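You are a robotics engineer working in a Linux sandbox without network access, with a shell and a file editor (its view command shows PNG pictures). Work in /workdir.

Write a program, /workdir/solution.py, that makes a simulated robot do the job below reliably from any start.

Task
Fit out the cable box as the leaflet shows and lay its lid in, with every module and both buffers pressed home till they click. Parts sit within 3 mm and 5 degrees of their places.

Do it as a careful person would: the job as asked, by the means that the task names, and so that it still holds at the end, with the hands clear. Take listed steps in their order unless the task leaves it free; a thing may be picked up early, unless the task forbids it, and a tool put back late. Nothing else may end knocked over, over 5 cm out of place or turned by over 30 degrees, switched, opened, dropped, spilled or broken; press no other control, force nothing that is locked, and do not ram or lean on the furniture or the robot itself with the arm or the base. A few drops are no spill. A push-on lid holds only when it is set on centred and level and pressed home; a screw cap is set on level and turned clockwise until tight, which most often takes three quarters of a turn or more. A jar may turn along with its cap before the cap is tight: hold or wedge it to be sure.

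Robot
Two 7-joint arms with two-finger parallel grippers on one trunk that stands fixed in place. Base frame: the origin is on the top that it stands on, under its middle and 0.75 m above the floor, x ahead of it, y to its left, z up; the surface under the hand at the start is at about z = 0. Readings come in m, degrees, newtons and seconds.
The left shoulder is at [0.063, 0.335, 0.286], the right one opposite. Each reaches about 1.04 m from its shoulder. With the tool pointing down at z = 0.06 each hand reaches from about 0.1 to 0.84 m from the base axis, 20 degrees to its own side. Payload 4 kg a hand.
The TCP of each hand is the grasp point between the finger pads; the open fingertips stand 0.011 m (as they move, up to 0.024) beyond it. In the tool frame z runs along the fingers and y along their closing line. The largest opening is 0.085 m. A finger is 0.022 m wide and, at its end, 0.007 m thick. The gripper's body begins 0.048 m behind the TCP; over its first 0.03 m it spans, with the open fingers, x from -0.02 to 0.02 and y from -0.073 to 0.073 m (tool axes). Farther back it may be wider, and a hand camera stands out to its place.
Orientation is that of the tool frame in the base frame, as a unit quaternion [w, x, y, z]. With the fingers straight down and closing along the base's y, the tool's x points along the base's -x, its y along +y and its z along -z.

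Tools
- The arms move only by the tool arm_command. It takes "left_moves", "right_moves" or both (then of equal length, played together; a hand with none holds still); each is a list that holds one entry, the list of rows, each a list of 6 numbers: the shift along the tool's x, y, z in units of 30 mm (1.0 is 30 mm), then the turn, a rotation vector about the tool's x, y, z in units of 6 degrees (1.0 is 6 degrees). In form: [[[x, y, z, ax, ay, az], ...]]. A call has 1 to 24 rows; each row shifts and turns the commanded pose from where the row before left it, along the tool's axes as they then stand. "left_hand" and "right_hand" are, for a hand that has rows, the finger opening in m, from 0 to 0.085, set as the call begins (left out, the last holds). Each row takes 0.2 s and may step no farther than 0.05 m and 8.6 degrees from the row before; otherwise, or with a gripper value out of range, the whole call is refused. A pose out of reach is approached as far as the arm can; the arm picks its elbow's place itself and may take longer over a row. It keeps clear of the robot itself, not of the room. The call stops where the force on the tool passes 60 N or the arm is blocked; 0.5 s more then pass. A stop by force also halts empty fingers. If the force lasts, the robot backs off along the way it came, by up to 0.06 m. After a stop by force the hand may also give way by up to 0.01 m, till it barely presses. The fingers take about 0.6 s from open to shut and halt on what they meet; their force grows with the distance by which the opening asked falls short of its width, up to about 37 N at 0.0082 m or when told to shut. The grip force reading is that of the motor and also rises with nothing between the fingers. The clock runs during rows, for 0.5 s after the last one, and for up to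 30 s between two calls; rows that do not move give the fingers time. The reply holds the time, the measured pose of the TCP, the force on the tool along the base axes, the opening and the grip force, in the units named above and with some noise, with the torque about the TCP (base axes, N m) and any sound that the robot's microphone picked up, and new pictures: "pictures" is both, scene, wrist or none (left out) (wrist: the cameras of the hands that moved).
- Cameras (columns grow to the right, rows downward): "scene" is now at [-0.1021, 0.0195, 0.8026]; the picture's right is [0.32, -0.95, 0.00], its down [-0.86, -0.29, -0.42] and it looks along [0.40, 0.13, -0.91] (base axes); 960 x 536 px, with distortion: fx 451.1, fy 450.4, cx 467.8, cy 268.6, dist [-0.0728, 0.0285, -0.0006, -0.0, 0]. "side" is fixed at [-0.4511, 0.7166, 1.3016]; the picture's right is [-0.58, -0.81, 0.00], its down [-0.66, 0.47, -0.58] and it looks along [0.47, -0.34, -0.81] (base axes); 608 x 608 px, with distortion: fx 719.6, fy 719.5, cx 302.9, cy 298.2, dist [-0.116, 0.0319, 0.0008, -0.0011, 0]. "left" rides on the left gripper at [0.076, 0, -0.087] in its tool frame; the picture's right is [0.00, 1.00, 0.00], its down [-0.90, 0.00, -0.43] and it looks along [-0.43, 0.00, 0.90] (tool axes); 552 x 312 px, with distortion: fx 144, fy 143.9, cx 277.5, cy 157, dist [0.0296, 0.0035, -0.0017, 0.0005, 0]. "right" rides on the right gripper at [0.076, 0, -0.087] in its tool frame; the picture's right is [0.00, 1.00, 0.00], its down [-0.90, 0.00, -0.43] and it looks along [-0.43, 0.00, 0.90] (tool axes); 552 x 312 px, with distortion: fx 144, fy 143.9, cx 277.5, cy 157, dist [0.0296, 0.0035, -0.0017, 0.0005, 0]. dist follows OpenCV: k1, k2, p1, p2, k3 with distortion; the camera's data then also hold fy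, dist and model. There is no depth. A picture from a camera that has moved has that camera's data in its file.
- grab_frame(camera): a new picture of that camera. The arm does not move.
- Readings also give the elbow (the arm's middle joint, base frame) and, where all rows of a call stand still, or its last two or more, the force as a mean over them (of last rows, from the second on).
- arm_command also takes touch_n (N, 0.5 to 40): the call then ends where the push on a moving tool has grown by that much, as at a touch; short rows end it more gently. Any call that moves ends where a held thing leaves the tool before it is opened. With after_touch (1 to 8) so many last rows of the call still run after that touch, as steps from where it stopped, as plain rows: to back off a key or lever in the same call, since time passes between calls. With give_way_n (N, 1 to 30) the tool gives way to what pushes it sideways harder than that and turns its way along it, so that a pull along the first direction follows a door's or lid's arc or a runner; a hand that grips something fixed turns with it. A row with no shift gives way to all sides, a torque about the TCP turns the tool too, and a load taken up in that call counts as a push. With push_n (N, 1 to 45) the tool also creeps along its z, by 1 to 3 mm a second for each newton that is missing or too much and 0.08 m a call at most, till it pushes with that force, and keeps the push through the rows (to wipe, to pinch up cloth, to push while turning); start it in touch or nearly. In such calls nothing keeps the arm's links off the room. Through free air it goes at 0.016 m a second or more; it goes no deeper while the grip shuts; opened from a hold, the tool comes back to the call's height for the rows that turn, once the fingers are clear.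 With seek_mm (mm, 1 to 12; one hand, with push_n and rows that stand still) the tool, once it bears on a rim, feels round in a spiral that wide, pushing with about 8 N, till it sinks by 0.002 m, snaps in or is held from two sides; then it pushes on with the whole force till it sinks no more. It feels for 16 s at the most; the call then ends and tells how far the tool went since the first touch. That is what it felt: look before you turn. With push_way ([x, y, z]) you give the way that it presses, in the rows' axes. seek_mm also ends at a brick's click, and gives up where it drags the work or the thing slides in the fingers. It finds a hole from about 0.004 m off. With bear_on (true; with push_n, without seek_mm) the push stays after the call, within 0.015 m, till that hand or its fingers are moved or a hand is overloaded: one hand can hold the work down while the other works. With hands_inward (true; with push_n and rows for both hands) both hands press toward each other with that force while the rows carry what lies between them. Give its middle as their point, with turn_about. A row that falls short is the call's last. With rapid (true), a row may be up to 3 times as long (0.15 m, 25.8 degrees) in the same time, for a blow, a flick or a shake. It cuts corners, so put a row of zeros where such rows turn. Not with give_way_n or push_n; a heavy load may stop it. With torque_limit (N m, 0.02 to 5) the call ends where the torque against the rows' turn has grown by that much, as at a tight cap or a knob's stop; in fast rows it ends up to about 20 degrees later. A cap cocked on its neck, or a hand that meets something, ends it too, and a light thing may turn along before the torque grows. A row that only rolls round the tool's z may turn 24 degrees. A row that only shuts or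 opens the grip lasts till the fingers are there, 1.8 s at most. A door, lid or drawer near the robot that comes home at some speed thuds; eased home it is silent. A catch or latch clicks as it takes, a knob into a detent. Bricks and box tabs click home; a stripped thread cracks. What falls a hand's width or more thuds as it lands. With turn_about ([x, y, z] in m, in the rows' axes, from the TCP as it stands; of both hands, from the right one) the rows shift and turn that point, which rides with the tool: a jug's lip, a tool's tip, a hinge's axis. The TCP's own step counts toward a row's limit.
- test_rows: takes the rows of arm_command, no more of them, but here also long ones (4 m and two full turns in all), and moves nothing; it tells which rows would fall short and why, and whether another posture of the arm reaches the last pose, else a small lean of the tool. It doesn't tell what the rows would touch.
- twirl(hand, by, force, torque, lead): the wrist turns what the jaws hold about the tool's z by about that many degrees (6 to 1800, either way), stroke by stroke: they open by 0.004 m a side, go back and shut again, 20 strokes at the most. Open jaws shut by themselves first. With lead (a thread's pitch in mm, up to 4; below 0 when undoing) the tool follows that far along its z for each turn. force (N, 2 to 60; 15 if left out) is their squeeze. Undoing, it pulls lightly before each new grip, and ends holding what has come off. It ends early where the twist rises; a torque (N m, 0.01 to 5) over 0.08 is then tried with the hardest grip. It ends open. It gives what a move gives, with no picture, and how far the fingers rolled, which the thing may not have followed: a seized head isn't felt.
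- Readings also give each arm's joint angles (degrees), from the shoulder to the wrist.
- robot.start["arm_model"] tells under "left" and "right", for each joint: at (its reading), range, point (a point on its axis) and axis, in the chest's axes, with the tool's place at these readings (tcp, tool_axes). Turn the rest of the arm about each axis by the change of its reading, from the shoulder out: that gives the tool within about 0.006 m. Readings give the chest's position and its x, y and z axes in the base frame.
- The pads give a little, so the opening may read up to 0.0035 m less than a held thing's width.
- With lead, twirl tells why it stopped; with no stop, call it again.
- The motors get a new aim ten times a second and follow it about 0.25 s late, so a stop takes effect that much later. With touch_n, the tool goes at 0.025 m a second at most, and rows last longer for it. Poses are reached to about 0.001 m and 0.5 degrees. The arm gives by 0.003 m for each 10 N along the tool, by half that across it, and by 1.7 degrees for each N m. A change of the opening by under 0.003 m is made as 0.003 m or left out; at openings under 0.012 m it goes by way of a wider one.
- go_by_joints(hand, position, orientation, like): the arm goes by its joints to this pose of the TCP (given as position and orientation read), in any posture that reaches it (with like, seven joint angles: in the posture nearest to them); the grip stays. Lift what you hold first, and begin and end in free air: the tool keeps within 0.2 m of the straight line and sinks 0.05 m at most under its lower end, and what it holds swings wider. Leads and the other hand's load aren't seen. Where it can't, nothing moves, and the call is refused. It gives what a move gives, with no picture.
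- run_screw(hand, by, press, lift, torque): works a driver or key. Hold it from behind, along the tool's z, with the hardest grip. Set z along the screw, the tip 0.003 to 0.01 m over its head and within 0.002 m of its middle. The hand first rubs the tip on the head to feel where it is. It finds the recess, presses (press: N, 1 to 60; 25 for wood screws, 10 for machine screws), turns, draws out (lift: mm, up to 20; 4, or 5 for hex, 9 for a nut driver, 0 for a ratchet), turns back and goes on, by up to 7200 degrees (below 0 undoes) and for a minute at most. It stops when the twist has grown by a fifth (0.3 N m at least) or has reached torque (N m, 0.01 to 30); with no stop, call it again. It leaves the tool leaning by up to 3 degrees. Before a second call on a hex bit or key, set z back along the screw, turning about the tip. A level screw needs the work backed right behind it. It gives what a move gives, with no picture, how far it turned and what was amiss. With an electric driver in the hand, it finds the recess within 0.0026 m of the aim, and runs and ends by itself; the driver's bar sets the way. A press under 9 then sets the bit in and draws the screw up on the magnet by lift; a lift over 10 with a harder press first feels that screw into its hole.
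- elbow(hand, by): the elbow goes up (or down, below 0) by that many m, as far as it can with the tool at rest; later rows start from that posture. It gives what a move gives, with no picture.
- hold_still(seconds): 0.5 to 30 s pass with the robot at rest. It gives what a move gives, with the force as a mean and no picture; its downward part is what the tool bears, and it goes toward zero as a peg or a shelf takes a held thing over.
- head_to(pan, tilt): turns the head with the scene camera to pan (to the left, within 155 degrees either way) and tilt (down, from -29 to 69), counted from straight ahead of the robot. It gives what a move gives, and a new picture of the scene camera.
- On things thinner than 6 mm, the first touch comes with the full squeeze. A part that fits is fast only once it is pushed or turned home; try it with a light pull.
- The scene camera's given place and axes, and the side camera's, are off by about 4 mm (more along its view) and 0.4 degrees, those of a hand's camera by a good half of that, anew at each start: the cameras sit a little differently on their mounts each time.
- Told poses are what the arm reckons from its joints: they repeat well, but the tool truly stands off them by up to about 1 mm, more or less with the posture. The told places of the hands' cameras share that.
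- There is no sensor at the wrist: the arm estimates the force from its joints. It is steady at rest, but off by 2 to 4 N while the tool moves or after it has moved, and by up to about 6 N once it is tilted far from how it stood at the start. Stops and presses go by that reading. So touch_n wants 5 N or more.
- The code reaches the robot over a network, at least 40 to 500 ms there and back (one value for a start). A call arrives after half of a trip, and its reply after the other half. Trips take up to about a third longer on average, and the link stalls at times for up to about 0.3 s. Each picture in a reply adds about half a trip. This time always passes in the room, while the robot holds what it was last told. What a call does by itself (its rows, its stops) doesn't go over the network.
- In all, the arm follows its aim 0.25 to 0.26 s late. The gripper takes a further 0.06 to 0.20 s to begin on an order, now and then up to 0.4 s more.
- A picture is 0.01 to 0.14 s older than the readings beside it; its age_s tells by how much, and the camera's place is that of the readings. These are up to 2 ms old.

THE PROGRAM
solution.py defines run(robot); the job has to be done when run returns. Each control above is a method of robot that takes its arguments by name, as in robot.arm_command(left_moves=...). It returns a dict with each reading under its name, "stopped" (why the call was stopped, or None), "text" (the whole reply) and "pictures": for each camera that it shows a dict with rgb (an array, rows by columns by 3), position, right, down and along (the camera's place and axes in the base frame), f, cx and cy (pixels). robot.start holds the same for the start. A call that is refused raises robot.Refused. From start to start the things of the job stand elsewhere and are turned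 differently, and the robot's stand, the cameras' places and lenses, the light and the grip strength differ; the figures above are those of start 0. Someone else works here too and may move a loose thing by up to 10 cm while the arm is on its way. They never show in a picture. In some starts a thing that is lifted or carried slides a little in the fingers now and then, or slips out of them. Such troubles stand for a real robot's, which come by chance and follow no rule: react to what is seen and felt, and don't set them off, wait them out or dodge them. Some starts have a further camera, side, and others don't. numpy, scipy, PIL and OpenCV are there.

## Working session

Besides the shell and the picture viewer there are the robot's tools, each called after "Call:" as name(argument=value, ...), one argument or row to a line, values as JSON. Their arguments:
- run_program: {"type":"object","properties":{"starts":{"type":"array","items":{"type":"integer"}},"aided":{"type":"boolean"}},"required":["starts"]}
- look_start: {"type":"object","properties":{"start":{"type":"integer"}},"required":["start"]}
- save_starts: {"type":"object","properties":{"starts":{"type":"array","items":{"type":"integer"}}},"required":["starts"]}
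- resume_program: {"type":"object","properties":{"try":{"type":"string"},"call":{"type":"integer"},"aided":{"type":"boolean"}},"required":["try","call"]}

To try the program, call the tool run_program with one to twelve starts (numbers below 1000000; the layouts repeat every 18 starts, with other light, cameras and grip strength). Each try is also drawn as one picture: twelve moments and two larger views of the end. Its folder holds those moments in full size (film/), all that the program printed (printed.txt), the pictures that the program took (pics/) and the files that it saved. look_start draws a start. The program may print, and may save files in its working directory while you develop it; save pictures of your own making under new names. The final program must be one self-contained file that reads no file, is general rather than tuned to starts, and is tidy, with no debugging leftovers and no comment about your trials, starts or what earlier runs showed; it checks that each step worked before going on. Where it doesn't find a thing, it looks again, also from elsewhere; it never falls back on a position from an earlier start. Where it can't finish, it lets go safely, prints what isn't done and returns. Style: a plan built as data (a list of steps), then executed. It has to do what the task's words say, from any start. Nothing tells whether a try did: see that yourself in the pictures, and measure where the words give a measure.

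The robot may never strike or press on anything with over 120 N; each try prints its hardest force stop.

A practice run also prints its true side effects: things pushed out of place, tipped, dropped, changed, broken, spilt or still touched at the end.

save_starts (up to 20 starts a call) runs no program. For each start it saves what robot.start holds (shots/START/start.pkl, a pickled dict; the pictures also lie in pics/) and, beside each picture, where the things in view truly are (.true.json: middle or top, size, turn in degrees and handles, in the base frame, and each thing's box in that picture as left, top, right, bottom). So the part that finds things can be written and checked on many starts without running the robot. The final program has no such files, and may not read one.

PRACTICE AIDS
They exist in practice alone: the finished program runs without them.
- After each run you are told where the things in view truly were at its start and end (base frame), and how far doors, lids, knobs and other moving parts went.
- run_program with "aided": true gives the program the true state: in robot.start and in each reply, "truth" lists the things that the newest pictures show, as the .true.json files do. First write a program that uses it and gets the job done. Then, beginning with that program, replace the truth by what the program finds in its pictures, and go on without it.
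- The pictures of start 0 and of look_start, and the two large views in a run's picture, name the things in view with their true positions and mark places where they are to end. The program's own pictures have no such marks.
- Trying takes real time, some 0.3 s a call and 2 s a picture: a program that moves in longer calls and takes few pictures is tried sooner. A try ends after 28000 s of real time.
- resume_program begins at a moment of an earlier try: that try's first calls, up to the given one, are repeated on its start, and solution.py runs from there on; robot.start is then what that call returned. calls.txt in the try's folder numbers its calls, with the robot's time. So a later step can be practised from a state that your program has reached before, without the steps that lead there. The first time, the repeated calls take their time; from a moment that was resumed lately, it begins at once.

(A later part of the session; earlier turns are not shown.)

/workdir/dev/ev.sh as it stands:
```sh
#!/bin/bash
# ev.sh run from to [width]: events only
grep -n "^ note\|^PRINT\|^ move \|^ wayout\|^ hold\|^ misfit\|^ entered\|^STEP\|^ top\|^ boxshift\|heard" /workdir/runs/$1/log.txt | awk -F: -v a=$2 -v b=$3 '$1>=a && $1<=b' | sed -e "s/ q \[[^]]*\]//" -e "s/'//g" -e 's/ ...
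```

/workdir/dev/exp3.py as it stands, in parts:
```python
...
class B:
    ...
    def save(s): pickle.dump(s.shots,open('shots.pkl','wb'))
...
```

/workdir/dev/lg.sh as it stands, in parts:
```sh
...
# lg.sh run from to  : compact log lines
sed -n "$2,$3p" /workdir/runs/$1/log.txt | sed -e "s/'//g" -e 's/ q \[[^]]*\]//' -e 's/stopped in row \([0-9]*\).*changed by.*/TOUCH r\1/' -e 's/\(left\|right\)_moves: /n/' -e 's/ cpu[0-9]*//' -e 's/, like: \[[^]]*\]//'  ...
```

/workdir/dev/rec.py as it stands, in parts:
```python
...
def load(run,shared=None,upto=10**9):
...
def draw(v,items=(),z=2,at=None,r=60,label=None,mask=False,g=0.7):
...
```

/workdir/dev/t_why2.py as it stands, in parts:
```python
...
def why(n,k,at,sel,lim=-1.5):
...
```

View /workdir/runs/056_start161/film.png

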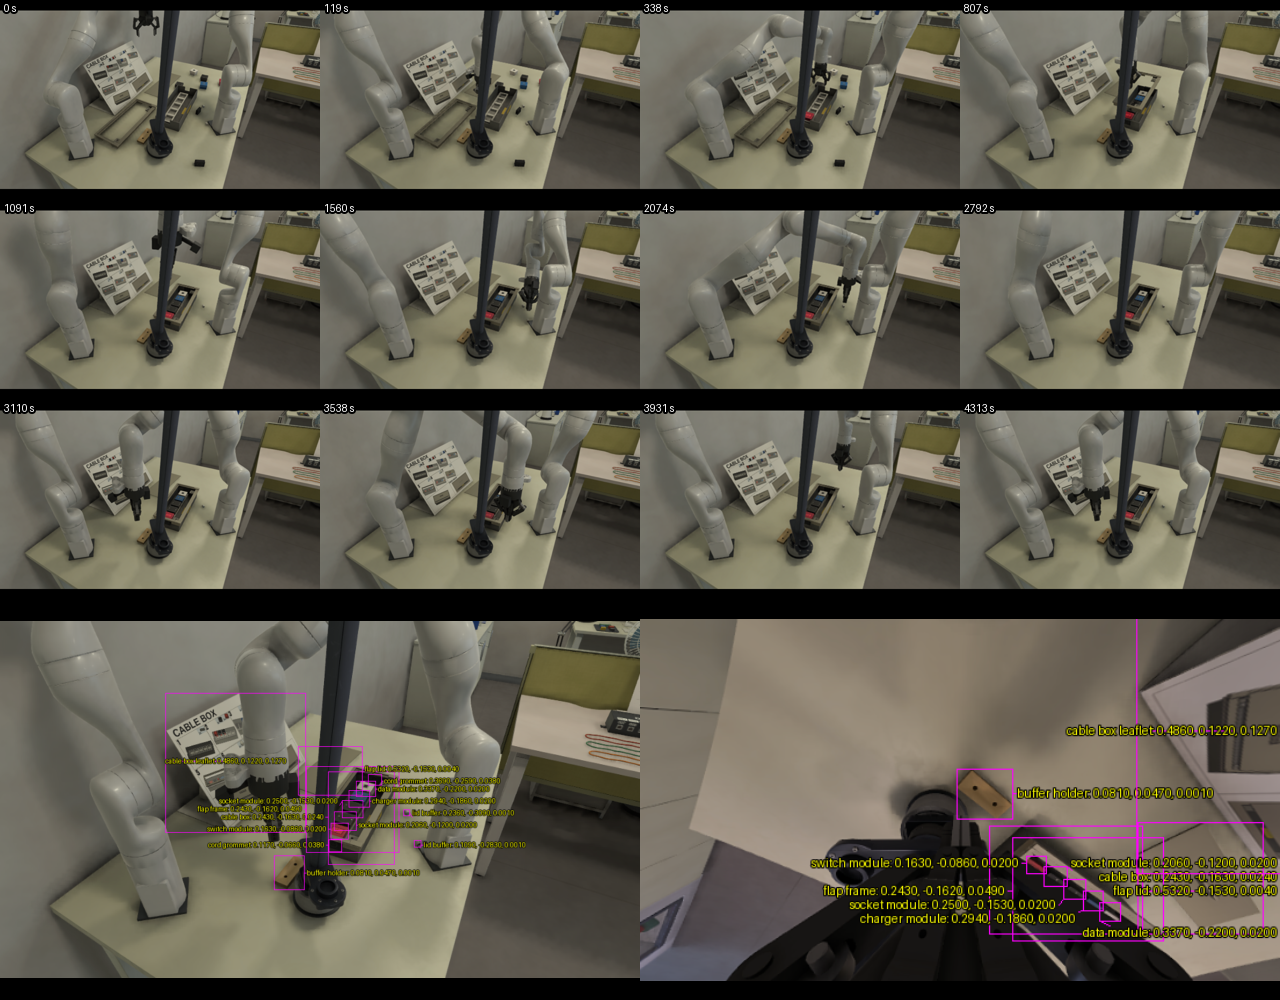

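```bash
cd /workdir && sed -n '611,632p;795,816p;907,917p' runs/056_start161/log.txt | sed -e "s/ cpu[0-9]* //" -e "s/'//g" | cut -c1-250; cat src/52_bench.py | sed -n 1,105p
```

```text
 move buffer NONE 0.8s
 wayout (105.4 -264.9 1.3 | yaw -170.6 tilt 90.0) (149.7 -257.1 1.3 | yaw -170.6 tilt 90.0) 1.1s
   c382 t861arm {right_moves: 1, right_hand: 0.0} (170.8 -264.2 1276.9 | yaw -131.4 tilt 28.1) q [28, -12, 1, 25, -6, 15, -17] F [6.5, 2.6, -3.2] w0.0   
   c383 t864go_ {hand: left, like: [72.0, 19.0, 0.0, 54.0, -13.0, 26.0, 72.0]} (265.4 -387.0 726.7 | yaw 88.1 tilt 81.2) q [71, 20, 0, 54, -14, 26, 73] F [-0.5, 0.4, 2.4] w0.0   
   c384 t866go_ {hand: left, like: [75.0, -12.0, 0.0, 25.0, 0.0, 15.0, 72.0]} (91.4 206.7 1275.3 | yaw -185.2 tilt 28.1) q [75, -12, 0, 26, 1, 15, 72] F [0.4, -0.5, 2.4] w0.0   
   c385 t871go_ {hand: right, like: [48.0, -10.0, 0.0, 77.0, -3.0, 37.0, 19.0]} (402.2 58.1 745.4 | yaw -126.9 tilt 76.2) q [44, -10, -2, 78, -5, 36, 20] F [4.2, 0.5, -0.5] w0.0   
   c386 t874go_ {hand: right, like: [68.0, -8.0, 0.0, 130.0, 0.0, 58.0, 55.0]} (137.8 -137.1 226.0 | yaw -56.8 tilt 0.3) q [62, -8, -5, 130, -1, 58, 56] F [0.8, -1.3, 0.4] w0.0   
   c387 t878go_ {hand: right, like: [144.0, 8.0, 0.0, 139.0, 0.0, 33.0, 55.0]} (-126.0 -195.8 129.5 | yaw 19.2 tilt 0.0) q [138, 8, -7, 139, 2, 33, 53] F [0.2, -0.3, 1.0] w0.0   
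   c388 t881go_ {hand: right, like: [144.0, 55.0, 0.0, 122.0, 11.0, 62.0, 55.0]} (11.8 -233.9 55.8 | yaw 9.9 tilt 60.1) q [142, 56, -3, 122, 13, 63, 52] F [-0.4, -1.8, -3.5] w0.0   
   c389 test_rows {right_moves: 4} every row is in reach
   c390 t885arm {right_moves: 12, touch_n: 6} (59.1 -255.0 25.0 | yaw 9.8 tilt 60.0) q [140, 61, -2, 130, 16, 50, 50] F [1.4, -1.6, -3.8] w0.0   
   c391 t886arm {right_moves: 4, touch_n: 6} (58.5 -254.9 19.7 | yaw 10.0 tilt 60.0) q [141, 62, -2, 129, 16, 49, 49] F [1.3, -2.5, -3.5] w0.0   
   c392 t892arm {right_moves: 24, touch_n: 12} (108.3 -245.7 20.2 | yaw 10.0 tilt 60.0) q [137, 64, 4, 135, 22, 42, 51] F [-0.7, -3.4, -4.0] w0.0   
   c393 t892arm {right_moves: 1, touch_n: 12} (110.7 -244.9 19.8 | yaw 10.0 tilt 60.0) q [137, 64, 4, 135, 23, 41, 51] F [-0.2, -3.1, -4.1] w0.0   
   c394 t895arm {right_moves: 11, touch_n: 6} (58.4 -256.6 21.3 | yaw 10.1 tilt 59.9) q [141, 62, -1, 130, 16, 49, 50] F [1.3, -1.3, -2.8] w0.0   
   c395 t896arm {right_moves: 1} (58.6 -256.7 25.8 | yaw 10.0 tilt 60.0) q [141, 61, -1, 130, 16, 49, 50] F [0.6, -2.0, -3.5] w0.0   
   c396 t898arm {right_moves: 6} (11.7 -232.3 56.3 | yaw 10.0 tilt 60.0) q [141, 55, -4, 122, 13, 63, 52] F [1.4, -2.5, -3.3] w0.0   
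   c397 t901go_ {hand: right, like: [170.0, 8.0, 0.0, 90.0, 0.0, 82.0, 52.0]} (-304.0 -267.5 349.5 | yaw 41.9 tilt 0.0) q [165, 8, -6, 90, 1, 82, 51] F [-0.4, -0.1, 0.1] w0.0   
   c398 t904go_ {hand: right, like: [152.0, -2.0, 0.0, 58.0, 0.0, 48.0, 52.0]} (-423.6 -79.4 809.1 | yaw -10.4 tilt 75.9) q [145, -2, -8, 57, 0, 49, 52] F [3.8, 2.5, 2.3] w0.0   
   c399 t907go_ {hand: right, like: [135.0, -12.0, 0.0, 25.0, 0.0, 15.0, 52.0]} (-31.3 -240.1 1276.9 | yaw -93.2 tilt 28.2) q [134, -12, 0, 25, -2, 16, 53] F [6.4, 3.8, -1.0] w0.0   
   c400 t910go_ {hand: left, like: [36.0, 8.0, 0.0, 25.0, 0.0, 15.0, 72.0]} (432.5 61.7 1173.3 | yaw -151.9 tilt 47.7) q [36, 8, 1, 26, -2, 14, 73] F [0.4, -0.3, 0.5] w0.0   
   c401 t914go_ {hand: left, like: [55.0, 32.0, 0.0, 46.0, -11.0, 40.0, 4.0]} (493.8 -347.9 566.8 | yaw -238.7 tilt 63.2) q [55, 32, 0, 46, -11, 39, 4] F [-0.9, 0.9, 1.2] w0.0   
 wayout (115.6 -277.5 1.3 | yaw -195.0 tilt 90.0) (160.6 -277.5 1.3 | yaw -195.0 tilt 90.0) 3.7s
   c510 t1290arm {right_moves: 1, right_hand: 0.0} (188.6 -328.9 1276.8 | yaw -205.6 tilt 28.1) q [-1, -12, 1, 25, -5, 15, 31] F [5.6, 1.2, -4.5] w0.0   
   c511 t1293go_ {hand: left, like: [86.0, 8.0, 0.0, 90.0, 0.0, 82.0, 61.0]} (86.1 -38.5 349.4 | yaw 33.4 tilt 0.2) q [82, 8, -4, 90, 1, 82, 60] F [0.5, -0.7, 0.4] w0.0   
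   c512 t1296go_ {hand: left, like: [88.0, -2.0, 0.0, 58.0, 0.0, 48.0, 61.0]} (79.5 -214.7 809.8 | yaw 69.1 tilt 76.0) q [78, -2, -10, 57, 0, 49, 61] F [0.2, 0.3, 0.1] w0.0   
   c513 t1298go_ {hand: left, like: [90.0, -12.0, 0.0, 25.0, 0.0, 15.0, 61.0]} (58.7 201.9 1276.9 | yaw -212.6 tilt 27.9) q [89, -12, 0, 25, -4, 15, 63] F [1.1, -0.2, 1.8] w0.0   
   c514 t1305go_ {hand: right, like: [75.0, -2.0, 0.0, 25.0, -2.0, 15.0, 55.0]} (134.1 -39.9 1238.8 | yaw -150.9 tilt 38.2) q [62, -2, -11, 25, -7, 15, 57] F [7.5, 2.9, -1.5] w0.0   
   c515 t1310go_ {hand: right, like: [152.0, 8.0, 0.0, 25.0, 0.0, 15.0, 79.0]} (-344.5 -112.7 1173.2 | yaw -102.4 tilt 47.9) q [150, 8, -2, 25, 2, 15, 78] F [6.4, 3.3, 0.2] w0.0   
   c516 t1312go_ {hand: right, like: [152.0, 19.0, 6.0, 50.0, -0.0, 28.0, 78.0]} (-558.2 69.7 764.3 | yaw -3.8 tilt 84.1) q [151, 19, 5, 51, 0, 27, 78] F [4.2, 2.9, 2.3] w0.0   
   c517 t1314go_ {hand: right, like: [152.0, 30.0, 12.0, 75.0, -1.0, 40.0, 78.0]} (-480.6 102.3 324.6 | yaw 39.5 tilt 36.3) q [149, 29, 8, 75, 2, 40, 76] F [1.9, 1.3, 2.3] w0.0   
   c518 t1316go_ {hand: right, like: [151.0, 40.0, 19.0, 100.0, -1.0, 53.0, 77.0]} (-216.5 -21.5 74.1 | yaw 31.2 tilt 15.7) q [149, 40, 15, 100, 2, 53, 75] F [0.2, -2.1, -0.6] w0.0   
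   c519 t1318go_ {hand: right, like: [151.0, 51.0, 25.0, 125.0, -2.0, 65.0, 77.0]} (34.4 -228.0 96.0 | yaw 0.1 tilt 60.0) q [148, 50, 20, 125, 1, 65, 73] F [0.5, -1.7, -4.1] w0.0   
   c520 t1320go_ {hand: right, like: [152.0, 58.0, 25.0, 124.0, -5.0, 60.0, 79.0]} (34.6 -227.2 55.2 | yaw 0.0 tilt 60.1) q [148, 57, 20, 124, -2, 60, 74] F [0.5, -3.3, -3.4] w0.0   
   c521 test_rows {right_moves: 5} every row is in reach
   c522 t1323arm {right_moves: 13, touch_n: 6} (77.0 -258.9 26.8 | yaw 0.1 tilt 60.0) q [147, 63, 19, 132, -3, 46, 75] F [-0.4, -2.9, -2.5] w0.0   
   c523 t1325arm {right_moves: 5, touch_n: 6} (77.3 -257.1 19.3 | yaw -0.3 tilt 60.0) q [146, 64, 19, 131, -3, 46, 75] F [0.7, -2.0, -3.0] w0.0   
   c524 t1330arm {right_moves: 24, touch_n: 12} (128.5 -257.7 19.4 | yaw -0.3 tilt 59.9) q [141, 66, 22, 136, 1, 37, 78] F [-1.0, -1.7, -4.4] w0.0   
   c525 t1331arm {right_moves: 1, touch_n: 12} (130.3 -256.9 19.3 | yaw -0.3 tilt 59.9) q [141, 67, 23, 136, 1, 36, 78] F [-0.5, -1.1, -4.4] w0.0   
   c526 t1335arm {right_moves: 11, touch_n: 6} (78.2 -257.8 21.4 | yaw 0.3 tilt 59.9) q [146, 64, 19, 131, -3, 46, 75] F [1.6, -1.8, -3.8] w0.0   
   c527 t1335arm {right_moves: 1} (78.2 -257.7 26.5 | yaw 0.3 tilt 59.9) q [146, 63, 19, 132, -3, 46, 75] F [1.0, -2.7, -5.3] w0.0   
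   c528 t1337arm {right_moves: 6} (35.7 -228.4 56.0 | yaw 0.0 tilt 60.1) q [148, 57, 21, 124, -3, 60, 76] F [1.1, -3.4, -3.8] w0.0   
   c529 t1340go_ {hand: right, like: [148.0, 22.0, 0.0, 118.0, 0.0, 40.0, 76.0]} (-247.1 -142.4 126.0 | yaw 44.0 tilt 0.4) q [146, 22, -3, 118, 2, 40, 73] F [1.3, -1.0, -0.4] w0.0   
   c530 t1343go_ {hand: right, like: [149.0, 5.0, 0.0, 72.0, 0.0, 28.0, 76.0]} (-492.0 -2.0 702.8 | yaw 12.4 tilt 75.8) q [144, 5, -6, 71, 2, 28, 74] F [3.4, 2.0, 1.5] w0.0   
 wayout (125.8 -283.7 1.3 | yaw -192.6 tilt 90.0) (170.1 -291.5 1.3 | yaw -192.6 tilt 90.0) 1.1s
   c592 t1545arm {right_moves: 1, right_hand: 0.0} (150.3 -238.0 1276.6 | yaw -101.9 tilt 28.1) q [43, -12, 0, 25, -3, 15, -35] F [6.5, 2.2, -3.4] w0.0   
   c593 t1548go_ {hand: left, like: [75.0, 24.0, -0.0, 38.0, 0.0, 41.0, 44.0]} (252.0 -399.5 738.6 | yaw -268.3 tilt 76.2) q [74, 25, -2, 38, 2, 41, 44] F [-1.1, 1.3, 0.1] w0.0   
   c594 t1550go_ {hand: left, like: [75.0, -12.0, 0.0, 25.0, 0.0, 15.0, 44.0]} (92.0 207.1 1277.1 | yaw -214.5 tilt 28.2) q [75, -12, 0, 24, -1, 16, 44] F [0.9, -0.4, 1.0] w0.0   
   c595 t1553go_ {hand: right, like: [29.0, -0.0, 0.0, 53.0, -5.0, 25.0, -22.0]} (531.5 -48.8 965.4 | yaw -142.2 tilt 77.5) q [36, -1, 7, 53, -5, 25, -22] F [3.0, 0.5, -3.0] w0.0   
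   c596 t1555go_ {hand: right, like: [16.0, 11.0, 0.0, 80.0, -7.0, 36.0, -9.0]} (672.4 -129.8 504.6 | yaw -169.6 tilt 53.1) q [17, 11, 1, 80, -8, 36, -8] F [2.4, -0.6, -2.2] w0.0   
   c597 t1557go_ {hand: right, like: [2.0, 23.0, 0.0, 107.0, -9.0, 47.0, 5.0]} (481.7 -273.8 161.5 | yaw -179.2 tilt 7.6) q [4, 23, 2, 107, -10, 47, 5] F [0.3, -0.4, 0.1] w0.0   
   c598 t1559go_ {hand: right, like: [-11.0, 35.0, 0.0, 134.0, -12.0, 57.0, 18.0]} (147.4 -291.9 110.4 | yaw -190.0 tilt 46.7) q [-11, 35, 1, 135, -12, 57, 18] F [2.7, 1.6, 2.7] w0.0   
   c599 t1560go_ {hand: right, like: [-11.0, 43.0, 0.0, 135.0, -13.0, 49.0, 20.0]} (148.0 -292.9 69.5 | yaw -190.0 tilt 46.9) q [-11, 43, 0, 135, -13, 49, 20] F [2.1, 1.3, 2.5] w0.0   
   c600 test_rows {right_moves: 4} right hand would fall short: row 3 (row 3: the arm would meet the robots body; short by 0.007 m and 0.0 degrees; no clear posture reaches the last pose from here; it does with the tool turned by [-11
PRINT While trying to click a buffer into the left hole: the right arm would fall short.
# ---------------------------------------------------------------- what is known of the table

TABLE_X, TABLE_Y = (-0.6, 0.6), (-0.7, 0.1)


@dataclass(eq=False)
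class Thing:
    kind: Kind
    place: np.ndarray = field(default_factory=pose)
    found: bool = False
    fitted: bool = False

    @property
    def shape(self):
        return self.kind.shape

    @property
    def middle(self):
        return carry(self.place, self.shape.middle)


class Bench:
    """The table and the things on it. The table's extent is counted from the leaflet."""

    def __init__(self, kinds):
        self.things = [Thing(kind, fitted=kind is BOX) for kind in kinds]
        self.leaflet = None
        self.height = 0.0
        self.mounts = defaultdict(pose)

    @property
    def floor(self):
        """How low the arms may go: a thing that is not found may stand anywhere."""
        return self.height + 2.5 * max((thing.shape.middle[2] for thing in self.things if not thing.found), default=0)

    @property
    def host(self):
        """The box or, once it is on, the frame."""
        return self.the(FRAME if self.the(FRAME).fitted else BOX)

    def the(self, kind):
        return next(thing for thing in self.things if thing.kind is kind)

    def loose(self, kind, place):
        """The part of a kind, not yet fitted, that lies nearest to a place."""
        return min((thing for thing in self.things if thing.kind is kind and not thing.fitted),
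                   key=lambda thing: (not thing.found, apart(thing.place, place)))

    @contextmanager
    def supposing(self):
        """Let things be moved in thought alone."""
        states = [(thing.place, thing.found, thing.fitted) for thing in self.things]
        yield
        for thing, state in zip(self.things, states):
            thing.place, thing.found, thing.fitted = state

    def aloft(self, shape, place):
        """Whether a shape in this pose lies on something other than just the table."""
        flat = any(place[2, :3] @ (rest @ like)[2, :3] > 0.99 for rest in shape.rests for like in shape.likes)
        return not flat or shape.solids.bottoms(place) > self.height + 2 * MM

    def known(self, but=()):
        return [thing for thing in self.things if thing.found and thing not in but]

    def company(self, thing):
        """A thing and all that moves with it."""
        return [other for other in self.things if other is thing or (other.fitted and thing.fitted)]

    def solids(self, but=()):
        return joined(thing.shape.solids.moved(thing.place) for thing in self.known(but))

    def furniture(self):
        """The leaflet, the wall, and the rest of the room past either end of the table."""
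        return Solids() if self.leaflet is None else (LEAFLET_SOLIDS + WALL + FENCES).moved(self.leaflet)

    def border(self, points):
        """How far inside the table's open edges these points lie."""
        x, y, _ = np.moveaxis(within(self.leaflet, points), -1, 0)
        return np.min([x - TABLE_X[0], TABLE_X[1] - x, y - TABLE_Y[0]], 0)

    def bears(self, points):
        return self.border(points).min() > 0

    def peril(self, points):
        """How bad it would be to drop a thing from these points: from high up, or near the table's edge."""
        fall = points[..., 2] - self.height
        return 8 * ramp(self.border(points), 0.12 + np.abs(fall), 0) + 2 * ramp(fall, 0.14, 0.35)

    def chart(self, cell, border=0.0):
        return Chart(self.leaflet, np.add(TABLE_X, (border, -border)), np.add(TABLE_Y, (border, -border)), cell)

    def move(self, thing, place):
        change = place @ inverse(thing.place)
        for other in self.company(thing):
            other.place, other.found = place if other is thing else change @ other.place, True

    def lose(self, thing):
        for other in self.company(thing):
            other.found = False

    def level(self, height):
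        """Note the table's height; all things go up or down with it."""
        for thing in self.known():
            thing.place = raised(thing.place, height - self.height)
        self.height = height
```

```bash
cd /workdir && sed -n '/^def foot_solids/,/^def /p;/^def gripper_solids/,/^def link_solids/p;/^def fingertip/,/^def /p' src/*.py | head -70; cat dev/rec.py | head -50; sed -n '600,610p;786,793p;898,905p' runs/056_start161/log.txt | grep "view "; dev/ev.sh 056_start161 1360 5000 120 | grep "wayout\|PRINT\|buffer.* ok" | head -50
```

```text
def fingertip(opening):
    """How far the fingertips stand beyond the TCP."""
    return np.sqrt(0.05715 ** 2 - (opening / 2 - 0.0055) ** 2) - 0.033


@cache
def gripper_solids(opening):
def gripper_solids(opening):
    """The gripper in the tool frame."""
    half, tip = opening / 2 / MM, fingertip(opening) / MM
    joint, knee = np.array([0, half + 26, tip - 51]), np.array([0, 55 + half / 5.3, -60 - half / 1.7])
    finger = (block(11, (half, half + 7), (tip - 37, tip)) + block(7.5, (half + 1, half + 13), (tip - 37, tip - 6.5), 1)
              + block(14, (half, half + 26), (tip - 54, tip - 37), 4)
              + rod((joint + (6, 0, 0)) * MM, (knee + (6, 0, 0)) * MM, 9 * MM).paired("x"))
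    return (finger.paired("y") + block(21, 56, (-102, -47), 15) + rod((0, 0, -0.12), (0, 0, -0.31), 0.046)
            + block((-56, -28), 22, (-120, -78), 8))


@cache
def hand_solids(opening):
    """The gripper with its camera."""
    return gripper_solids(opening) + block((36, 103), 22, (-119, -75), 20) + block((28, 80), 48, (-168, -135), 12)


def pinches(point, closing, width, holds, leans=range(-165, 181, 15), spares=(20, 12, 7), cost=0, light=False):
    """Grasps round a point. A hold tells how far the fingertips reach past it, and how far they lie beside it;
    a spare by how much wider the fingers may open."""
    frame = pose(np.array(point) * MM) @ closing
    return [Grasp(frame @ turn(y=lean) @ DOWN @ turn(z=flip) @ shift(beside * MM, 0, past * MM - fingertip(width * MM)),
                  width * MM, rank, spares, light)
            for rank, (past, beside) in enumerate(holds, cost) for lean in leans for flip in (0, 180)]


def pokes(point, closing=ALONG_Y, width=0):
    """Poses from which to press on a point of a part's top: the fingertips' lowest edge is just over it."""
    frame = pose(np.add(point, (0, 0, 8)) * MM) @ closing
    tips = [frame @ turn(y=lean) @ shift(-np.sign(lean) * 10 * MM, 0, fingertip(width * MM))
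            for lean in range(-45, 46, 15)]
    return [Grasp(tip @ DOWN @ turn(z=flip), width * MM, 0, (0,)) for tip in tips for flip in (0, 180)]


class Shape:
    """A rigid part. Its x runs along the box, its y to the box's back and its z up from its foot."""

    def __init__(self, solids, edges, grasps=(), rests=(), symmetry=1, presses=()):
        self.solids, self.edges, self.presses = solids, np.array(edges, float), presses
        self.corners = solids.corners()
        self.middle = (self.corners.min(0) + self.corners.max(0)) / 2
        self.radius = np.linalg.norm(self.corners - self.middle, axis=1).max()
        self.likes = [turn(z=360 * index / symmetry) for index in range(symmetry)]
        self.rests = [self.laid(rest) for rest in rests]
        lying = np.reshape([rest @ like for rest in self.rests for like in self.likes], (-1, 4, 4))
        self.grasps = [grasp for grasp in grasps if hand_solids(grasp.width).bottoms(lying @ grasp.tool).max() > 0]

    def laid(self, attitude):
        """The pose in which the part, turned like this, lies on a table with its middle over the origin."""
        x, y, _ = attitude[:3, :3] @ self.middle
        return pose((-x, -y, -(self.edges[:, 0] @ attitude[2, :3]).min()), attitude[:3, :3])

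    def showing(self, eye, edges):
        """Which of the edge samples show from an eye that is given in the part's frame."""
        grazing = np.abs((unit(edges[:, 0] - eye) * edges[:, 2]).sum(1)) < np.sin(np.pi / 24)
        return grazing & ~self.solids.hide(eye, edges[:, 0])

    @cached_property
    def sketch(self):
        """A few edge samples, directions all round, and which samples show from each direction."""
        edges = self.edges[np.random.default_rng(0).permutation(len(self.edges))[:180]]
        sights = unit(np.array([way for way in itertools.product(range(-4, 5), repeat=3) if 4 in np.abs(way)]))
        return edges, sights, np.array([self.showing(self.middle + sight * (0.2 + self.radius), edges)
from sol import *
import pickle,glob,vis
def P(T):
    if T is None: return "None"
    return "(%.1f %.1f %.1f | yaw %.1f tilt %.1f)" % (*T[:3, 3] * 1000, wrapped(heading(T[:, 1]) - 90), np.degrees(np.arccos(np.clip(T[2, 2], -1, 1))))
def load(run,shared=None,upto=10**9):
    d=sorted(glob.glob(f'/workdir/runs/*{run}'))[-1]; out=[]
    with open(d+'/views.pkl','rb') as f:
        while len(out)<upto:
            try: a,meta=pickle.load(f)
            except EOFError: break
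            v=View.__new__(View); v.__dict__.update(a); v.meta=meta
            if 'robot' in a: v.robot=Solids(a['robot'])
            else: v.robot=MAST+joined(hand_solids(meta['openings'][h]).moved(meta['tools'][h]) for h in HANDS)
            v.mounts=shared if shared is not None else defaultdict(pose,v.mounts); out.append(v)
    return out
def draw(v,items=(),z=2,at=None,r=60,label=None,mask=False,g=0.7):
    im=vis.enh(v.rgb,g)
    if mask:
        m=cv2.resize((v.robot_depths<8).astype(np.uint8),None,fx=4,fy=4,interpolation=cv2.INTER_NEAREST)[2:,2:]; m=np.pad(m,((0,8),(0,8)))[:im.shape[0],:im.shape[1]]>0; im[m]=im[m]*0.6+np.array([0,90,0])
    o=np.zeros(2) if at is None else v.pixels(np.array([at]))[0]-r
    size=(im.shape[1]*z,im.shape[0]*z) if at is None else (2*r*z,2*r*z)
    im=cv2.warpAffine(im,np.array([[z,0,-z*o[0]],[0,z,-z*o[1]]],float),tuple(map(int,size)),flags=cv2.INTER_CUBIC)
    for it in items:
        shape,place=it[:2]
        if place is None: continue
        e=shape.edges[shape.showing(within(place,v.eye),shape.edges)]
        if len(e):
            for u in (v.pixels(carry(place,e[:,0]))-o)*z: 
                if 0<=u[0]<size[0]-1 and 0<=u[1]<size[1]-1: im[int(round(u[1])),int(round(u[0]))]=it[2] if len(it)>2 else (255,0,255)
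    cv2.putText(im,f'{v.number} {v.camera}' if label is None else str(label),(3,14),0,0.45,(255,255,0),1)
    return im
KINDS={k.name:k for k in (BOX,FRAME,LID,SWITCH,CHARGER,HOLDER,SOCKET,GROMMET,DATA,BUFFER)}
   view 79 left
   view 80 left
   view 121 left
   view 122 left
   view 142 left
   view 143 left
1473: note buffer (126.2 -283.5 1.3 -187.8 90.0) sup 0.46 n0 score 0.47 ok
1481: note buffer (126.3 -284.3 1.3 -192.8 90.0) sup 0.46 n0 score 0.49 ok
1483: wayout (126.3 -284.3 1.3 -192.8 90.0) (170.7 -292.1 1.3 -192.8 90.0) 1.2s
1493:PRINT  the right arm would fall short.
1505: note buffer (126.0 -284.7 1.3 -197.8 90.0) sup 0.48 n0 score 0.51 ok
1507: wayout (126.0 -284.7 1.3 -197.8 90.0) (83.7 -269.3 1.3 -197.8 90.0) 0.8s
1795:PRINT  the buffer is not to be found.
2064:PRINT  the buffer is not to be found.
```

```bash
cd /workdir && grep -n "def foot_solids" -A8 src/*.py | cut -d- -f3- ; grep -n "def buffer_shape" -A16 src/25_shapes.py | cut -d- -f2-; sed -n '1507,1530p' runs/056_start161/log.txt | grep "arm {" | sed -e "s/ cpu[0-9]* //" -e "s/'//g" -e "s/ q \[[^]]*\]//" | cut -c1-170; cd dev && cat vis.py | head -20; OMP_NUM_THREADS=1 python - <<'EOF'
from rec import *
vs=load('056_start161',upto=150)
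d={v.number:v for v in vs}
ims=[draw(d[n],z=5,at=(0.11,-0.28,0),r=40,g=0.5) for n in (79,80,121,122,142,143)]
from PIL import Image
Image.fromarray(np.vstack([np.hstack(ims[:3]),np.hstack(ims[3:])])).save('/tmp/a.png')
EOF
```

```text
src/45_planner.py:19:def foot_solids(chain):
    foot = pose((*chain.shoulder[:2], 0))
    return (rod((0, 0, 0), (0, 0, 0.2), 0.048) + rod((0, 0, 0.22), (0, 0, 0.29), 0.068)
            + block(51, 51, (0, 3)) + block((-62, -30), 28, (0, 110), 8)).moved(foot)


class Clearance:
    """Tells how near one arm, with what it holds, comes to the room, and finds ways through it."""

206:def buffer_shape():
    grasps = (pinches((0, 0, 13.8), ALONG_Y, 12.5, [(2, 6)], [30])
              + pinches((0, 0, 12), ALONG_Y, 12.5, [(4.5, 0), (3, 6), (3, -6)], range(45, 181, 15))
              + pinches((0, 0, 9), ALONG_Z, 18, [(4.5, 0), (3, 7), (3, -7)], [90], cost=2))
    for skew, middle, width in ((22, 12, 16), (72, 9, 19.5)):
        for closing in (turn(x=skew), turn(x=-skew)):
            grasps += pinches((0, 0, middle), closing, width, [(4.5, 0), (3, 6), (3, -6)], range(45, 136, 15), cost=4)
    return Shape(joined(drum(*size) for size in BUFFER_DRUMS), sum((barrel(*size) for size in BUFFER_DRUMS), []),
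                 grasps, [turn(y=90), OVERTURNED], 24, pokes((0, 0, 18)))


def holder_shape():
    solids = block(45, 18, (0, 12))
    return Shape(solids, rims(solids), rests=[UPRIGHT, turn(x=90)], symmetry=2)


@dataclass(eq=False)
   c1018 t2806arm {right_moves: 1, right_hand: 0.0} (184.8 -361.9 1277.2 | yaw 74.8 tilt 27.9) F [5.5, 1.4, -5.0] w0.0   
   c1026 t2828arm {right_moves: 12, touch_n: 6} (156.8 -284.8 27.4 | yaw 84.8 tilt 47.0) F [2.9, 0.8, 2.9] w0.0   
   c1027 t2830arm {right_moves: 5, touch_n: 6} (156.4 -285.6 21.5 | yaw 84.4 tilt 47.0) F [1.2, 1.8, 3.9] w0.0   
   c1028 t2835arm {right_moves: 24, touch_n: 12} (122.6 -273.6 21.2 | yaw 84.4 tilt 46.9) F [3.2, 1.9, 2.2] w0.0   
   c1029 t2836arm {right_moves: 1, touch_n: 12} (122.6 -273.6 21.2 | yaw 84.4 tilt 46.9) F [3.1, 1.8, 2.2] w0.0   
   c1030 t2838arm {right_moves: 8, touch_n: 6} (156.5 -285.2 23.8 | yaw 84.4 tilt 46.9) F [1.5, 2.6, 2.5] w0.0   
   c1031 t2839arm {right_moves: 1} (156.2 -285.0 27.4 | yaw 84.4 tilt 46.9) F [2.8, 1.2, 2.5] w0.0   
   c1032 t2841arm {right_moves: 6} (192.9 -312.0 67.6 | yaw 84.8 tilt 46.9) F [1.9, 1.9, 2.0] w0.0   
   c1039 t2858arm {left_moves: 1, pictures: wrist} (-0.8 -186.4 61.0 | yaw 60.1 tilt 0.3) F [1.7, 2.0, 0.8] w0.0   
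import numpy as np, cv2, pickle
def project(pic,P):
    P=np.asarray(P,float)-pic['position']
    z=P@np.asarray(pic['along']); x=P@np.asarray(pic['right'])/z; y=P@np.asarray(pic['down'])/z
    k1,k2,p1,p2,k3=pic['dist']; r2=x*x+y*y; k=1+k1*r2+k2*r2*r2+k3*r2**3
    xd=x*k+2*p1*x*y+p2*(r2+2*x*x); yd=y*k+p1*(r2+2*y*y)+2*p2*x*y
    u=pic['f']*xd+pic['cx']; v=pic['fy']*yd+pic['cy']
    bad=(z<=0.01)|(r2>8)
    return np.stack([np.where(bad,-1e3,u),np.where(bad,-1e3,v)],-1)
def rect(pic,c,ex,ey,w,h,res):
    U,V=np.meshgrid((np.arange(int(w/res))+.5)*res-w/2,(np.arange(int(h/res))+.5)*res-h/2)
    P=np.asarray(c)+U[...,None]*np.asarray(ex)+V[...,None]*np.asarray(ey)
    uv=project(pic,P).astype(np.float32)
    return cv2.remap(pic['rgb'],uv[...,0],uv[...,1],cv2.INTER_CUBIC),uv
def enh(im,g=0.6):
    im=im.astype(float); im=im/np.percentile(im.reshape(-1,3),95,axis=0)*0.85
    return (255*np.clip(im,0,1)**g).astype(np.uint8)
def sheet(ims,cols,path='dev/a.png'):
    h=max(i.shape[0] for i in ims); w=max(i.shape[1] for i in ims)
    rows=-(-len(ims)//cols); o=np.zeros((rows*h,cols*w,3),np.uint8)
```

View /tmp/a.png

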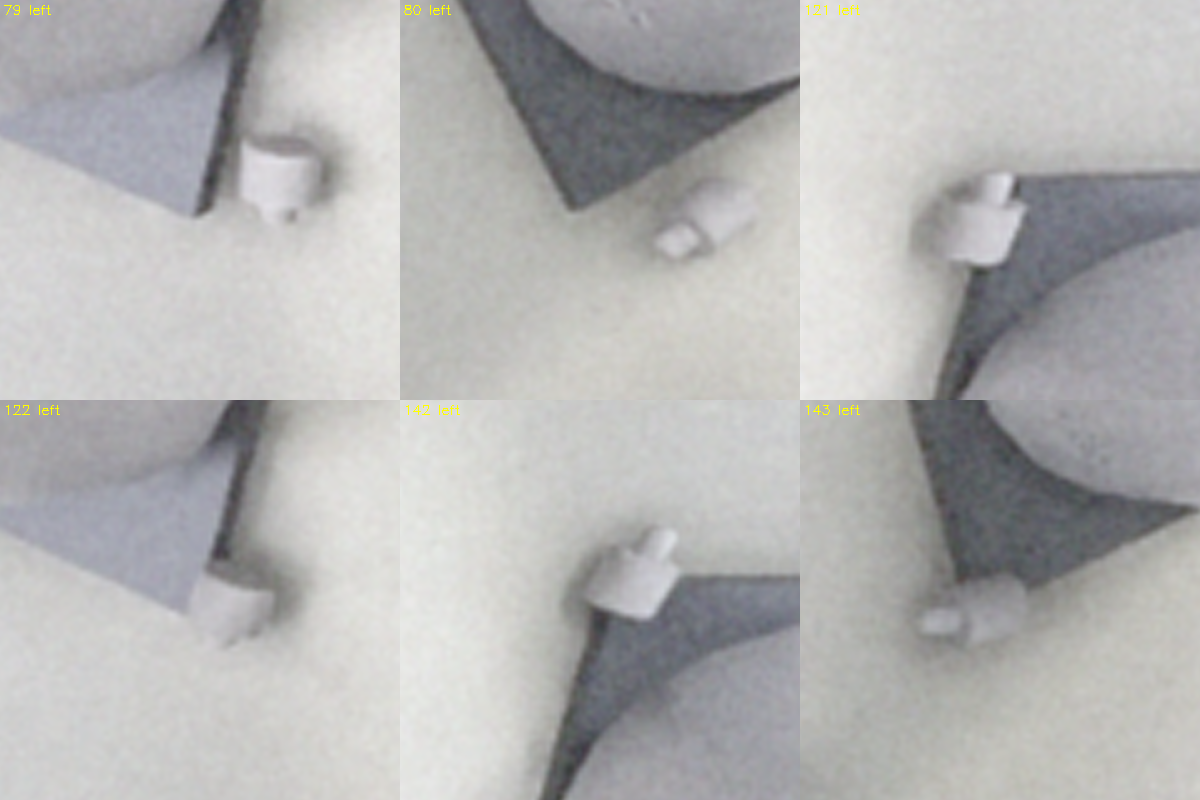

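```bash
cd /workdir && for r in 037_start89 040_start107 049_start125 049_start143; do echo $r; dev/ev.sh $r 1 5000 150 | grep "move buffer\|wayout" | head -4; done; cat dev/t_why2.py | head -40; cat dev/resume.py; sed -n 24,110p src/45_planner.py
```

```text
037_start89
715: move buffer NONE 0.8s
716: wayout (106.0 -267.7 1.1 -179.2 90.0) (126.0 -267.7 1.1 -179.2 90.0) 1.1s
738: move buffer NONE 0.7s
739: wayout (124.1 -272.4 1.1 -193.2 90.0) (143.8 -275.9 1.1 -193.2 90.0) 1.3s
040_start107
588: move buffer NONE 0.9s
589: wayout (106.0 -266.7 1.2 -169.2 90.0) (125.7 -263.3 1.2 -169.2 90.0) 1.1s
611: move buffer left via (320.1 -25.8 1.2 -225.0 90.0) take 4.2 (122.3 -263.6 22.9 89.2 30.0) op38 give 1.8 (308.7 -24.4 22.2 45.0 0.0) op38 23.2s
643: move buffer right SEAT take 2.7 (298.3 -5.8 17.5 -223.1 60.0) op32 give 1.5 (132.5 -102.1 67.8 -157.9 30.0) op20 5.1s
049_start125
629: move buffer NONE 0.8s
630: wayout (105.6 -266.4 1.3 -171.4 90.0) (125.3 -262.9 1.3 -171.4 90.0) 1.0s
650: move buffer left via (307.1 -12.1 1.3 -45.0 90.0) take 2.6 (125.4 -270.0 22.6 0.8 30.0) op32 give 1.7 (311.8 -16.8 22.6 -225.0 30.0) op32 21.4s
683: move buffer right SEAT take 2.8 (328.5 -33.4 17.5 -45.0 60.0) op32 give 1.5 (133.2 -104.5 67.8 -157.5 30.0) op20 4.9s
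049_start143
599: move buffer NONE 0.8s
600: wayout (104.8 -266.5 1.2 -170.9 90.0) (124.5 -263.0 1.2 -170.9 90.0) 1.0s
620: move buffer left via (319.9 -25.8 1.2 -225.0 90.0) take 4.1 (120.1 -262.9 22.9 89.4 30.0) op38 give 1.8 (308.6 -24.4 22.2 45.0 0.0) op38 24.8s
652: move buffer right SEAT take 2.7 (297.2 -6.5 17.4 -222.8 60.0) op32 give 1.5 (132.7 -105.6 67.7 -157.5 30.0) op20 4.8s
from t_plan import *
def setup(n,k):
    b,body=world(n); f=Fitter(body)
    for step in PLAN[:k+1]:
        seat=f.seat(step); part=min([t for t in b.things if t.kind is step.kind and not t.fitted],key=lambda t:apart(t.place,seat))
        if step is not PLAN[k]: part.place=seat; part.fitted=True
    return b,body,part,seat,step
def why(n,k,at,sel,lim=-1.5):
    b,body,part,seat,step=setup(n,k)
    place,entry=(seat,step.entry) if at else (part.place,0)
    named={'mast':MAST,'feet':joined(foot_solids(a.chain) for a in body.arms),'leaf':LEAFLET_SOLIDS.moved(b.leaflet),**{t.kind.name+str(i):t.shape.solids.moved(t.place) for i,t in enumerate(b.known([part]))}}
    near=lambda S,T:min((round(float(S.gaps_to(r,T).min()*1e3),1),k) for k,r in named.items())
    cs=[a.clearance(without=part) for a in body.arms]
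    for gi,g in enumerate(part.shape.grasps):
        if not sel(gi,g): continue
        for like in part.shape.likes:
            tool=place@like@g.tool
            if -tool[2,2]<.45 or hand_solids(g.width).bottoms(tool)<b.height+.0003: continue
            st=np.array([[raised(tool,entry+h) for h in (.066,.006)]+[tool]]); gap=near(hand_solids(g.width+.007),st[0])
            if gap[0]>lim: print(gi,'w%.0f'%(g.width*1e3),'lean %.0f to %.0f'%(np.degrees(np.arccos(min(1,-tool[2,2]))),heading(-tool[:3,2])),gap,[round(c.postures(st)[1][0],1) for c in cs])
if __name__=='__main__':
    why(9,8,1,lambda i,g:i<2); print(); why(17,8,0,lambda i,g:g.width>.013)
    print([(i,round(g.width*1e3),(g.tool[:3,3]*1e3).round().tolist(),g.tool[:3,2].round(1).tolist()) for i,g in enumerate(BUFFER.shape.grasps) if abs(g.width-.018)<1e-4 or i<3])
def _resumed(self):
    b = self.bench; run_, k = open('/workdir/dev/resume.txt').read().split()
    things, mounts, b.height, b.leaflet, _N[0] = _pickle.load(open(f'/workdir/runs/{run_}/state{k}.pkl', 'rb'))
    b.mounts.update(mounts); self.body.fixed_cameras = [c for c in mounts if c not in HANDS]
    for t, (p, f, g) in zip(b.things, things): t.place, t.found, t.fitted = p, f, g
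del PLAN[:int(open('/workdir/dev/resume.txt').read().split()[1])]
Fitter.prepare = _resumed
Fitter.make_room = lambda self, steps: None

class Clearance:
    """Tells how near one arm, with what it holds, comes to the room, and finds ways through it."""

    def __init__(self, chain, room, floor, hand):
        self.chain, self.room, self.floor, self.hand = chain, room, floor, hand

    def of_hand(self, tools):
        return np.minimum(self.hand.gaps_to(self.room, tools), self.hand.bottoms(tools) - self.floor)

    def of_links(self, postures):
        joints = self.chain.forward(postures)[1]
        centres = np.concatenate([np.linspace(joints[:, 1], joints[:, 3], 9)[4:],
                                  np.linspace(joints[:, 3], joints[:, 5], 7)[1:]])
        return np.minimum(self.room.gaps(centres), centres[..., 2] - self.floor).min(0) - LINK_RADIUS

    def of_arm(self, postures):
        postures = np.asarray(postures)
        return np.minimum(self.of_hand(self.chain.forward(postures)[0]), self.of_links(postures))

    def postures(self, strokes):
        """For each stroke, a row of tool poses, the posture to begin it in and its cost, infinite if out of reach."""
        chosen, costs = np.zeros((len(strokes), 7)), np.full(len(strokes), np.inf)
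        wrists = strokes[..., :3, 3] - self.chain.hand * strokes[..., :3, 2] - self.chain.shoulder
        near = (np.abs(np.linalg.norm(wrists, axis=-1) - 0.485) < 0.245).all(1)
        for swivel, bend in itertools.product(SWIVELS, (1, -1)):
            open_ = np.flatnonzero(near & np.isinf(costs))
            if not len(open_):
                break
            found, slack = self.chain.solve(strokes[open_].reshape(-1, 4, 4), swivel, bend)
            good = (slack > 2) & (found[:, 3] > 20) & (np.abs(found[:, 4]) < 125) & (np.abs(found[:, 5]) > 8)
            good[good] = self.of_links(found[good]) > MARGIN
            cost = np.where(good, 4 / np.maximum(slack, 1) + np.abs(found[:, 6]) / 400 + abs(swivel) / 20, np.inf)
            found = found.reshape(len(open_), -1, 7)
            smooth = np.ptp(found, axis=1).max(1) < 60
            chosen[open_], costs[open_] = found[:, 0], np.where(smooth, cost.reshape(len(open_), -1).max(1), np.inf)
        return chosen, costs

    def passes(self, start, end):
        postures = np.linspace(start, end, 3 + int(np.abs(end - start).max() / 2))
        return all(gaps.min() > min(MARGIN, gaps[0] - MM, max(gaps[-1] - MM, 0))
                   for gaps in (self.of_links(postures), self.of_hand(self.chain.forward(postures)[0])))

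    def waypoints(self, start, goal, strays):
        """Postures by which a route may lead: over its ends, folded ones, and so many strays round each of them."""
        postures = []
        for end in (start, goal):
            tool = self.chain.forward(end[None])[0][0]
            lifted, slack = self.chain.solve([raised(tool, height) for height in (0.04, 0.1, 0.2, 0.3)],
                                             end[2] * self.chain.signs[2], np.sign(end[5] * self.chain.signs[5]))
            postures += list(lifted[slack > 1])
        for swing in np.unique(np.clip(np.add.outer((start[0], goal[0]), (-40, 0, 40)), -170, 170)):
            postures += [folded(swing, fold, roll) for fold in ELBOW_UP_FOLDS + UPRIGHT_FOLDS
                         for roll in (start[6], goal[6])]
        centres = np.repeat([start, goal] * 8 + postures, strays, 0)
        postures = np.vstack([postures, np.random.default_rng(0).normal(centres, 15)])
        return list(postures[(self.of_arm(postures) > MARGIN) & (self.chain.slack(postures) > 2)])

    def route(self, start, goal, peril=None, strays=0):
        """The shortest and least perilous chain of postures from start to goal whose straight joint moves are clear."""
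        nodes = np.array([start, goal] + self.waypoints(start, goal, strays))
        costs = np.linalg.norm((nodes[:, None] - nodes) * (1, 1, 1, 1, 0.6, 0.6, 0.4), axis=2) + 5
        if peril:
            passing = np.linspace(nodes[:, None], nodes, 9)[1:4:2].reshape(-1, 7)
            perils = peril(self.chain.forward(passing)[0][:, :3, 3]).reshape(2, *costs.shape).mean(0)
            costs *= 1 + (perils + perils.T) / 2
        checked = set()
        while True:
            lengths, previous = dijkstra(costs, indices=1, return_predecessors=True)
            if np.isinf(lengths[0]):
                if strays > 2:
                    raise Trouble("there is no clear way for the arm")
                return self.route(start, goal, peril, strays + 2)
            path = [0]
            while path[-1] != 1:
                path.append(previous[path[-1]])
            for leg in zip(path, path[1:]):
                if leg not in checked and not self.passes(*nodes[list(leg)]):
                    costs[leg] = costs[leg[::-1]] = np.inf
                    break
                checked.add(leg)
            else:
                return nodes[path]


def folded(swing, fold, roll):
    return np.array([swing, fold[0], 0, fold[1], 0, fold[2], roll], float)
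```

```bash
cd /workdir/dev && sed -n 1,18p ../src/45_planner.py; sed -n 1,30p t_plan.py | cut -c1-200; OMP_NUM_THREADS=1 python - <<'EOF' 2>&1 | cut -c1-150 | head -70
from t_why2 import *
why(17,8,0,lambda i,g:True,lim=-1)
EOF
```

```text
# ---------------------------------------------------------------- keeping clear of things

MARGIN = 10 * MM
LINK_RADIUS = 0.07
SWIVELS = (0, 25, -25, 50, -50)
ELBOW_UP_FOLDS = ((8, 139, 33), (22, 118, 40), (-8, 130, 58), (8, 90, 82))
UPRIGHT_FOLDS = ((-12, 25, 15), (8, 25, 15))
MAST = (drum(55, (0, 45)) + rod((0, 0, 0), (0, 0, 0.06), 0.042) + block((-112, 82), 32, (82, 102))
        + block((-100, -50), 25, (100, 118)) + rod((0, 0, 0.1), (-0.155, 0, 0.72), 0.024)
        + rod((-0.13, 0, 0.78), (-0.11, 0, 0.85), 0.1))


def link_solids(chain, posture):
    """An arm without its hand."""
    joints = chain.forward(np.array([posture]))[1][0]
    return rod(chain.shoulder, joints[3], 0.06) + rod(joints[3], joints[5], 0.055)


from ctx import *; import sys,time,glob,pickle
def world(n):
    f=[p for p in sorted(glob.glob('../runs/0[2-9]*_start*/stock.pkl')) if int(p.split('start')[1].split('/')[0])%18==n][-1]
    things,mounts,h,leaf=pickle.load(open(f,'rb')); b=Bench(THINGS); b.height,b.leaflet=h,leaf
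    for t,(k,p) in zip(b.things,things):
        if p is not None: t.place,t.found=p,True
    b.things=[t for t in b.things if t.found or t.kind is not HOLDER]
    body=Body(fake.Fake(n),b)
    for a in body.arms: a.park()
    return b,body
tilt=lambda w:np.degrees(np.arccos(np.clip(-w.stroke[-1][2,2],-1,1)))
if __name__=='__main__':
  for n in map(int,sys.argv[1:]):
    b,body=world(n); f=Fitter(body); o=[]; t0=time.time()
    shifted=False
    for k,step in enumerate(PLAN):
        org=f.box.place
        for _ in range(3*(k==0)):
            take,place=box_shift(body,PLAN,org)
            if take: o.append('SHIFT '+P(inverse(org)@place)+' %.0fs'%(time.time()-t0)); b.move(f.box,place)
            else: o+=['AWK%d'%PLAN.index(s) for sp in spokes(4) for s in awkward(body,PLAN,f.box.place@pose(sp*4*MM),PLAN)]; break
        parts=[t for t in b.things if t.kind is step.kind and not t.fitted and t.found]
        if not parts: continue
        seat=f.seat(step); part=min(parts,key=lambda t:apart(t.place,seat)); s=step.kind.name[:2]
        try:
            for _ in range(4):
                take,give,place=next_move(body,part,seat,step.entry)
                if not take: take,place=way_out(body,part); s+=' SHOVE%.1f %s'%(take.cost,((place-part.place)[:2,3]*1e3).round()); part.place=place; continue
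                a=take.arm; a.held,a.hold,a.grasp=part,inverse(take.grasp.tool),take.grasp; body.reading={**body.reading,a.name+'_grip_width':take.grasp.width}
                try:
38 w18 lean 45 to 104 (-0.7, 'feet') [np.float64(inf), np.float64(inf)]
```

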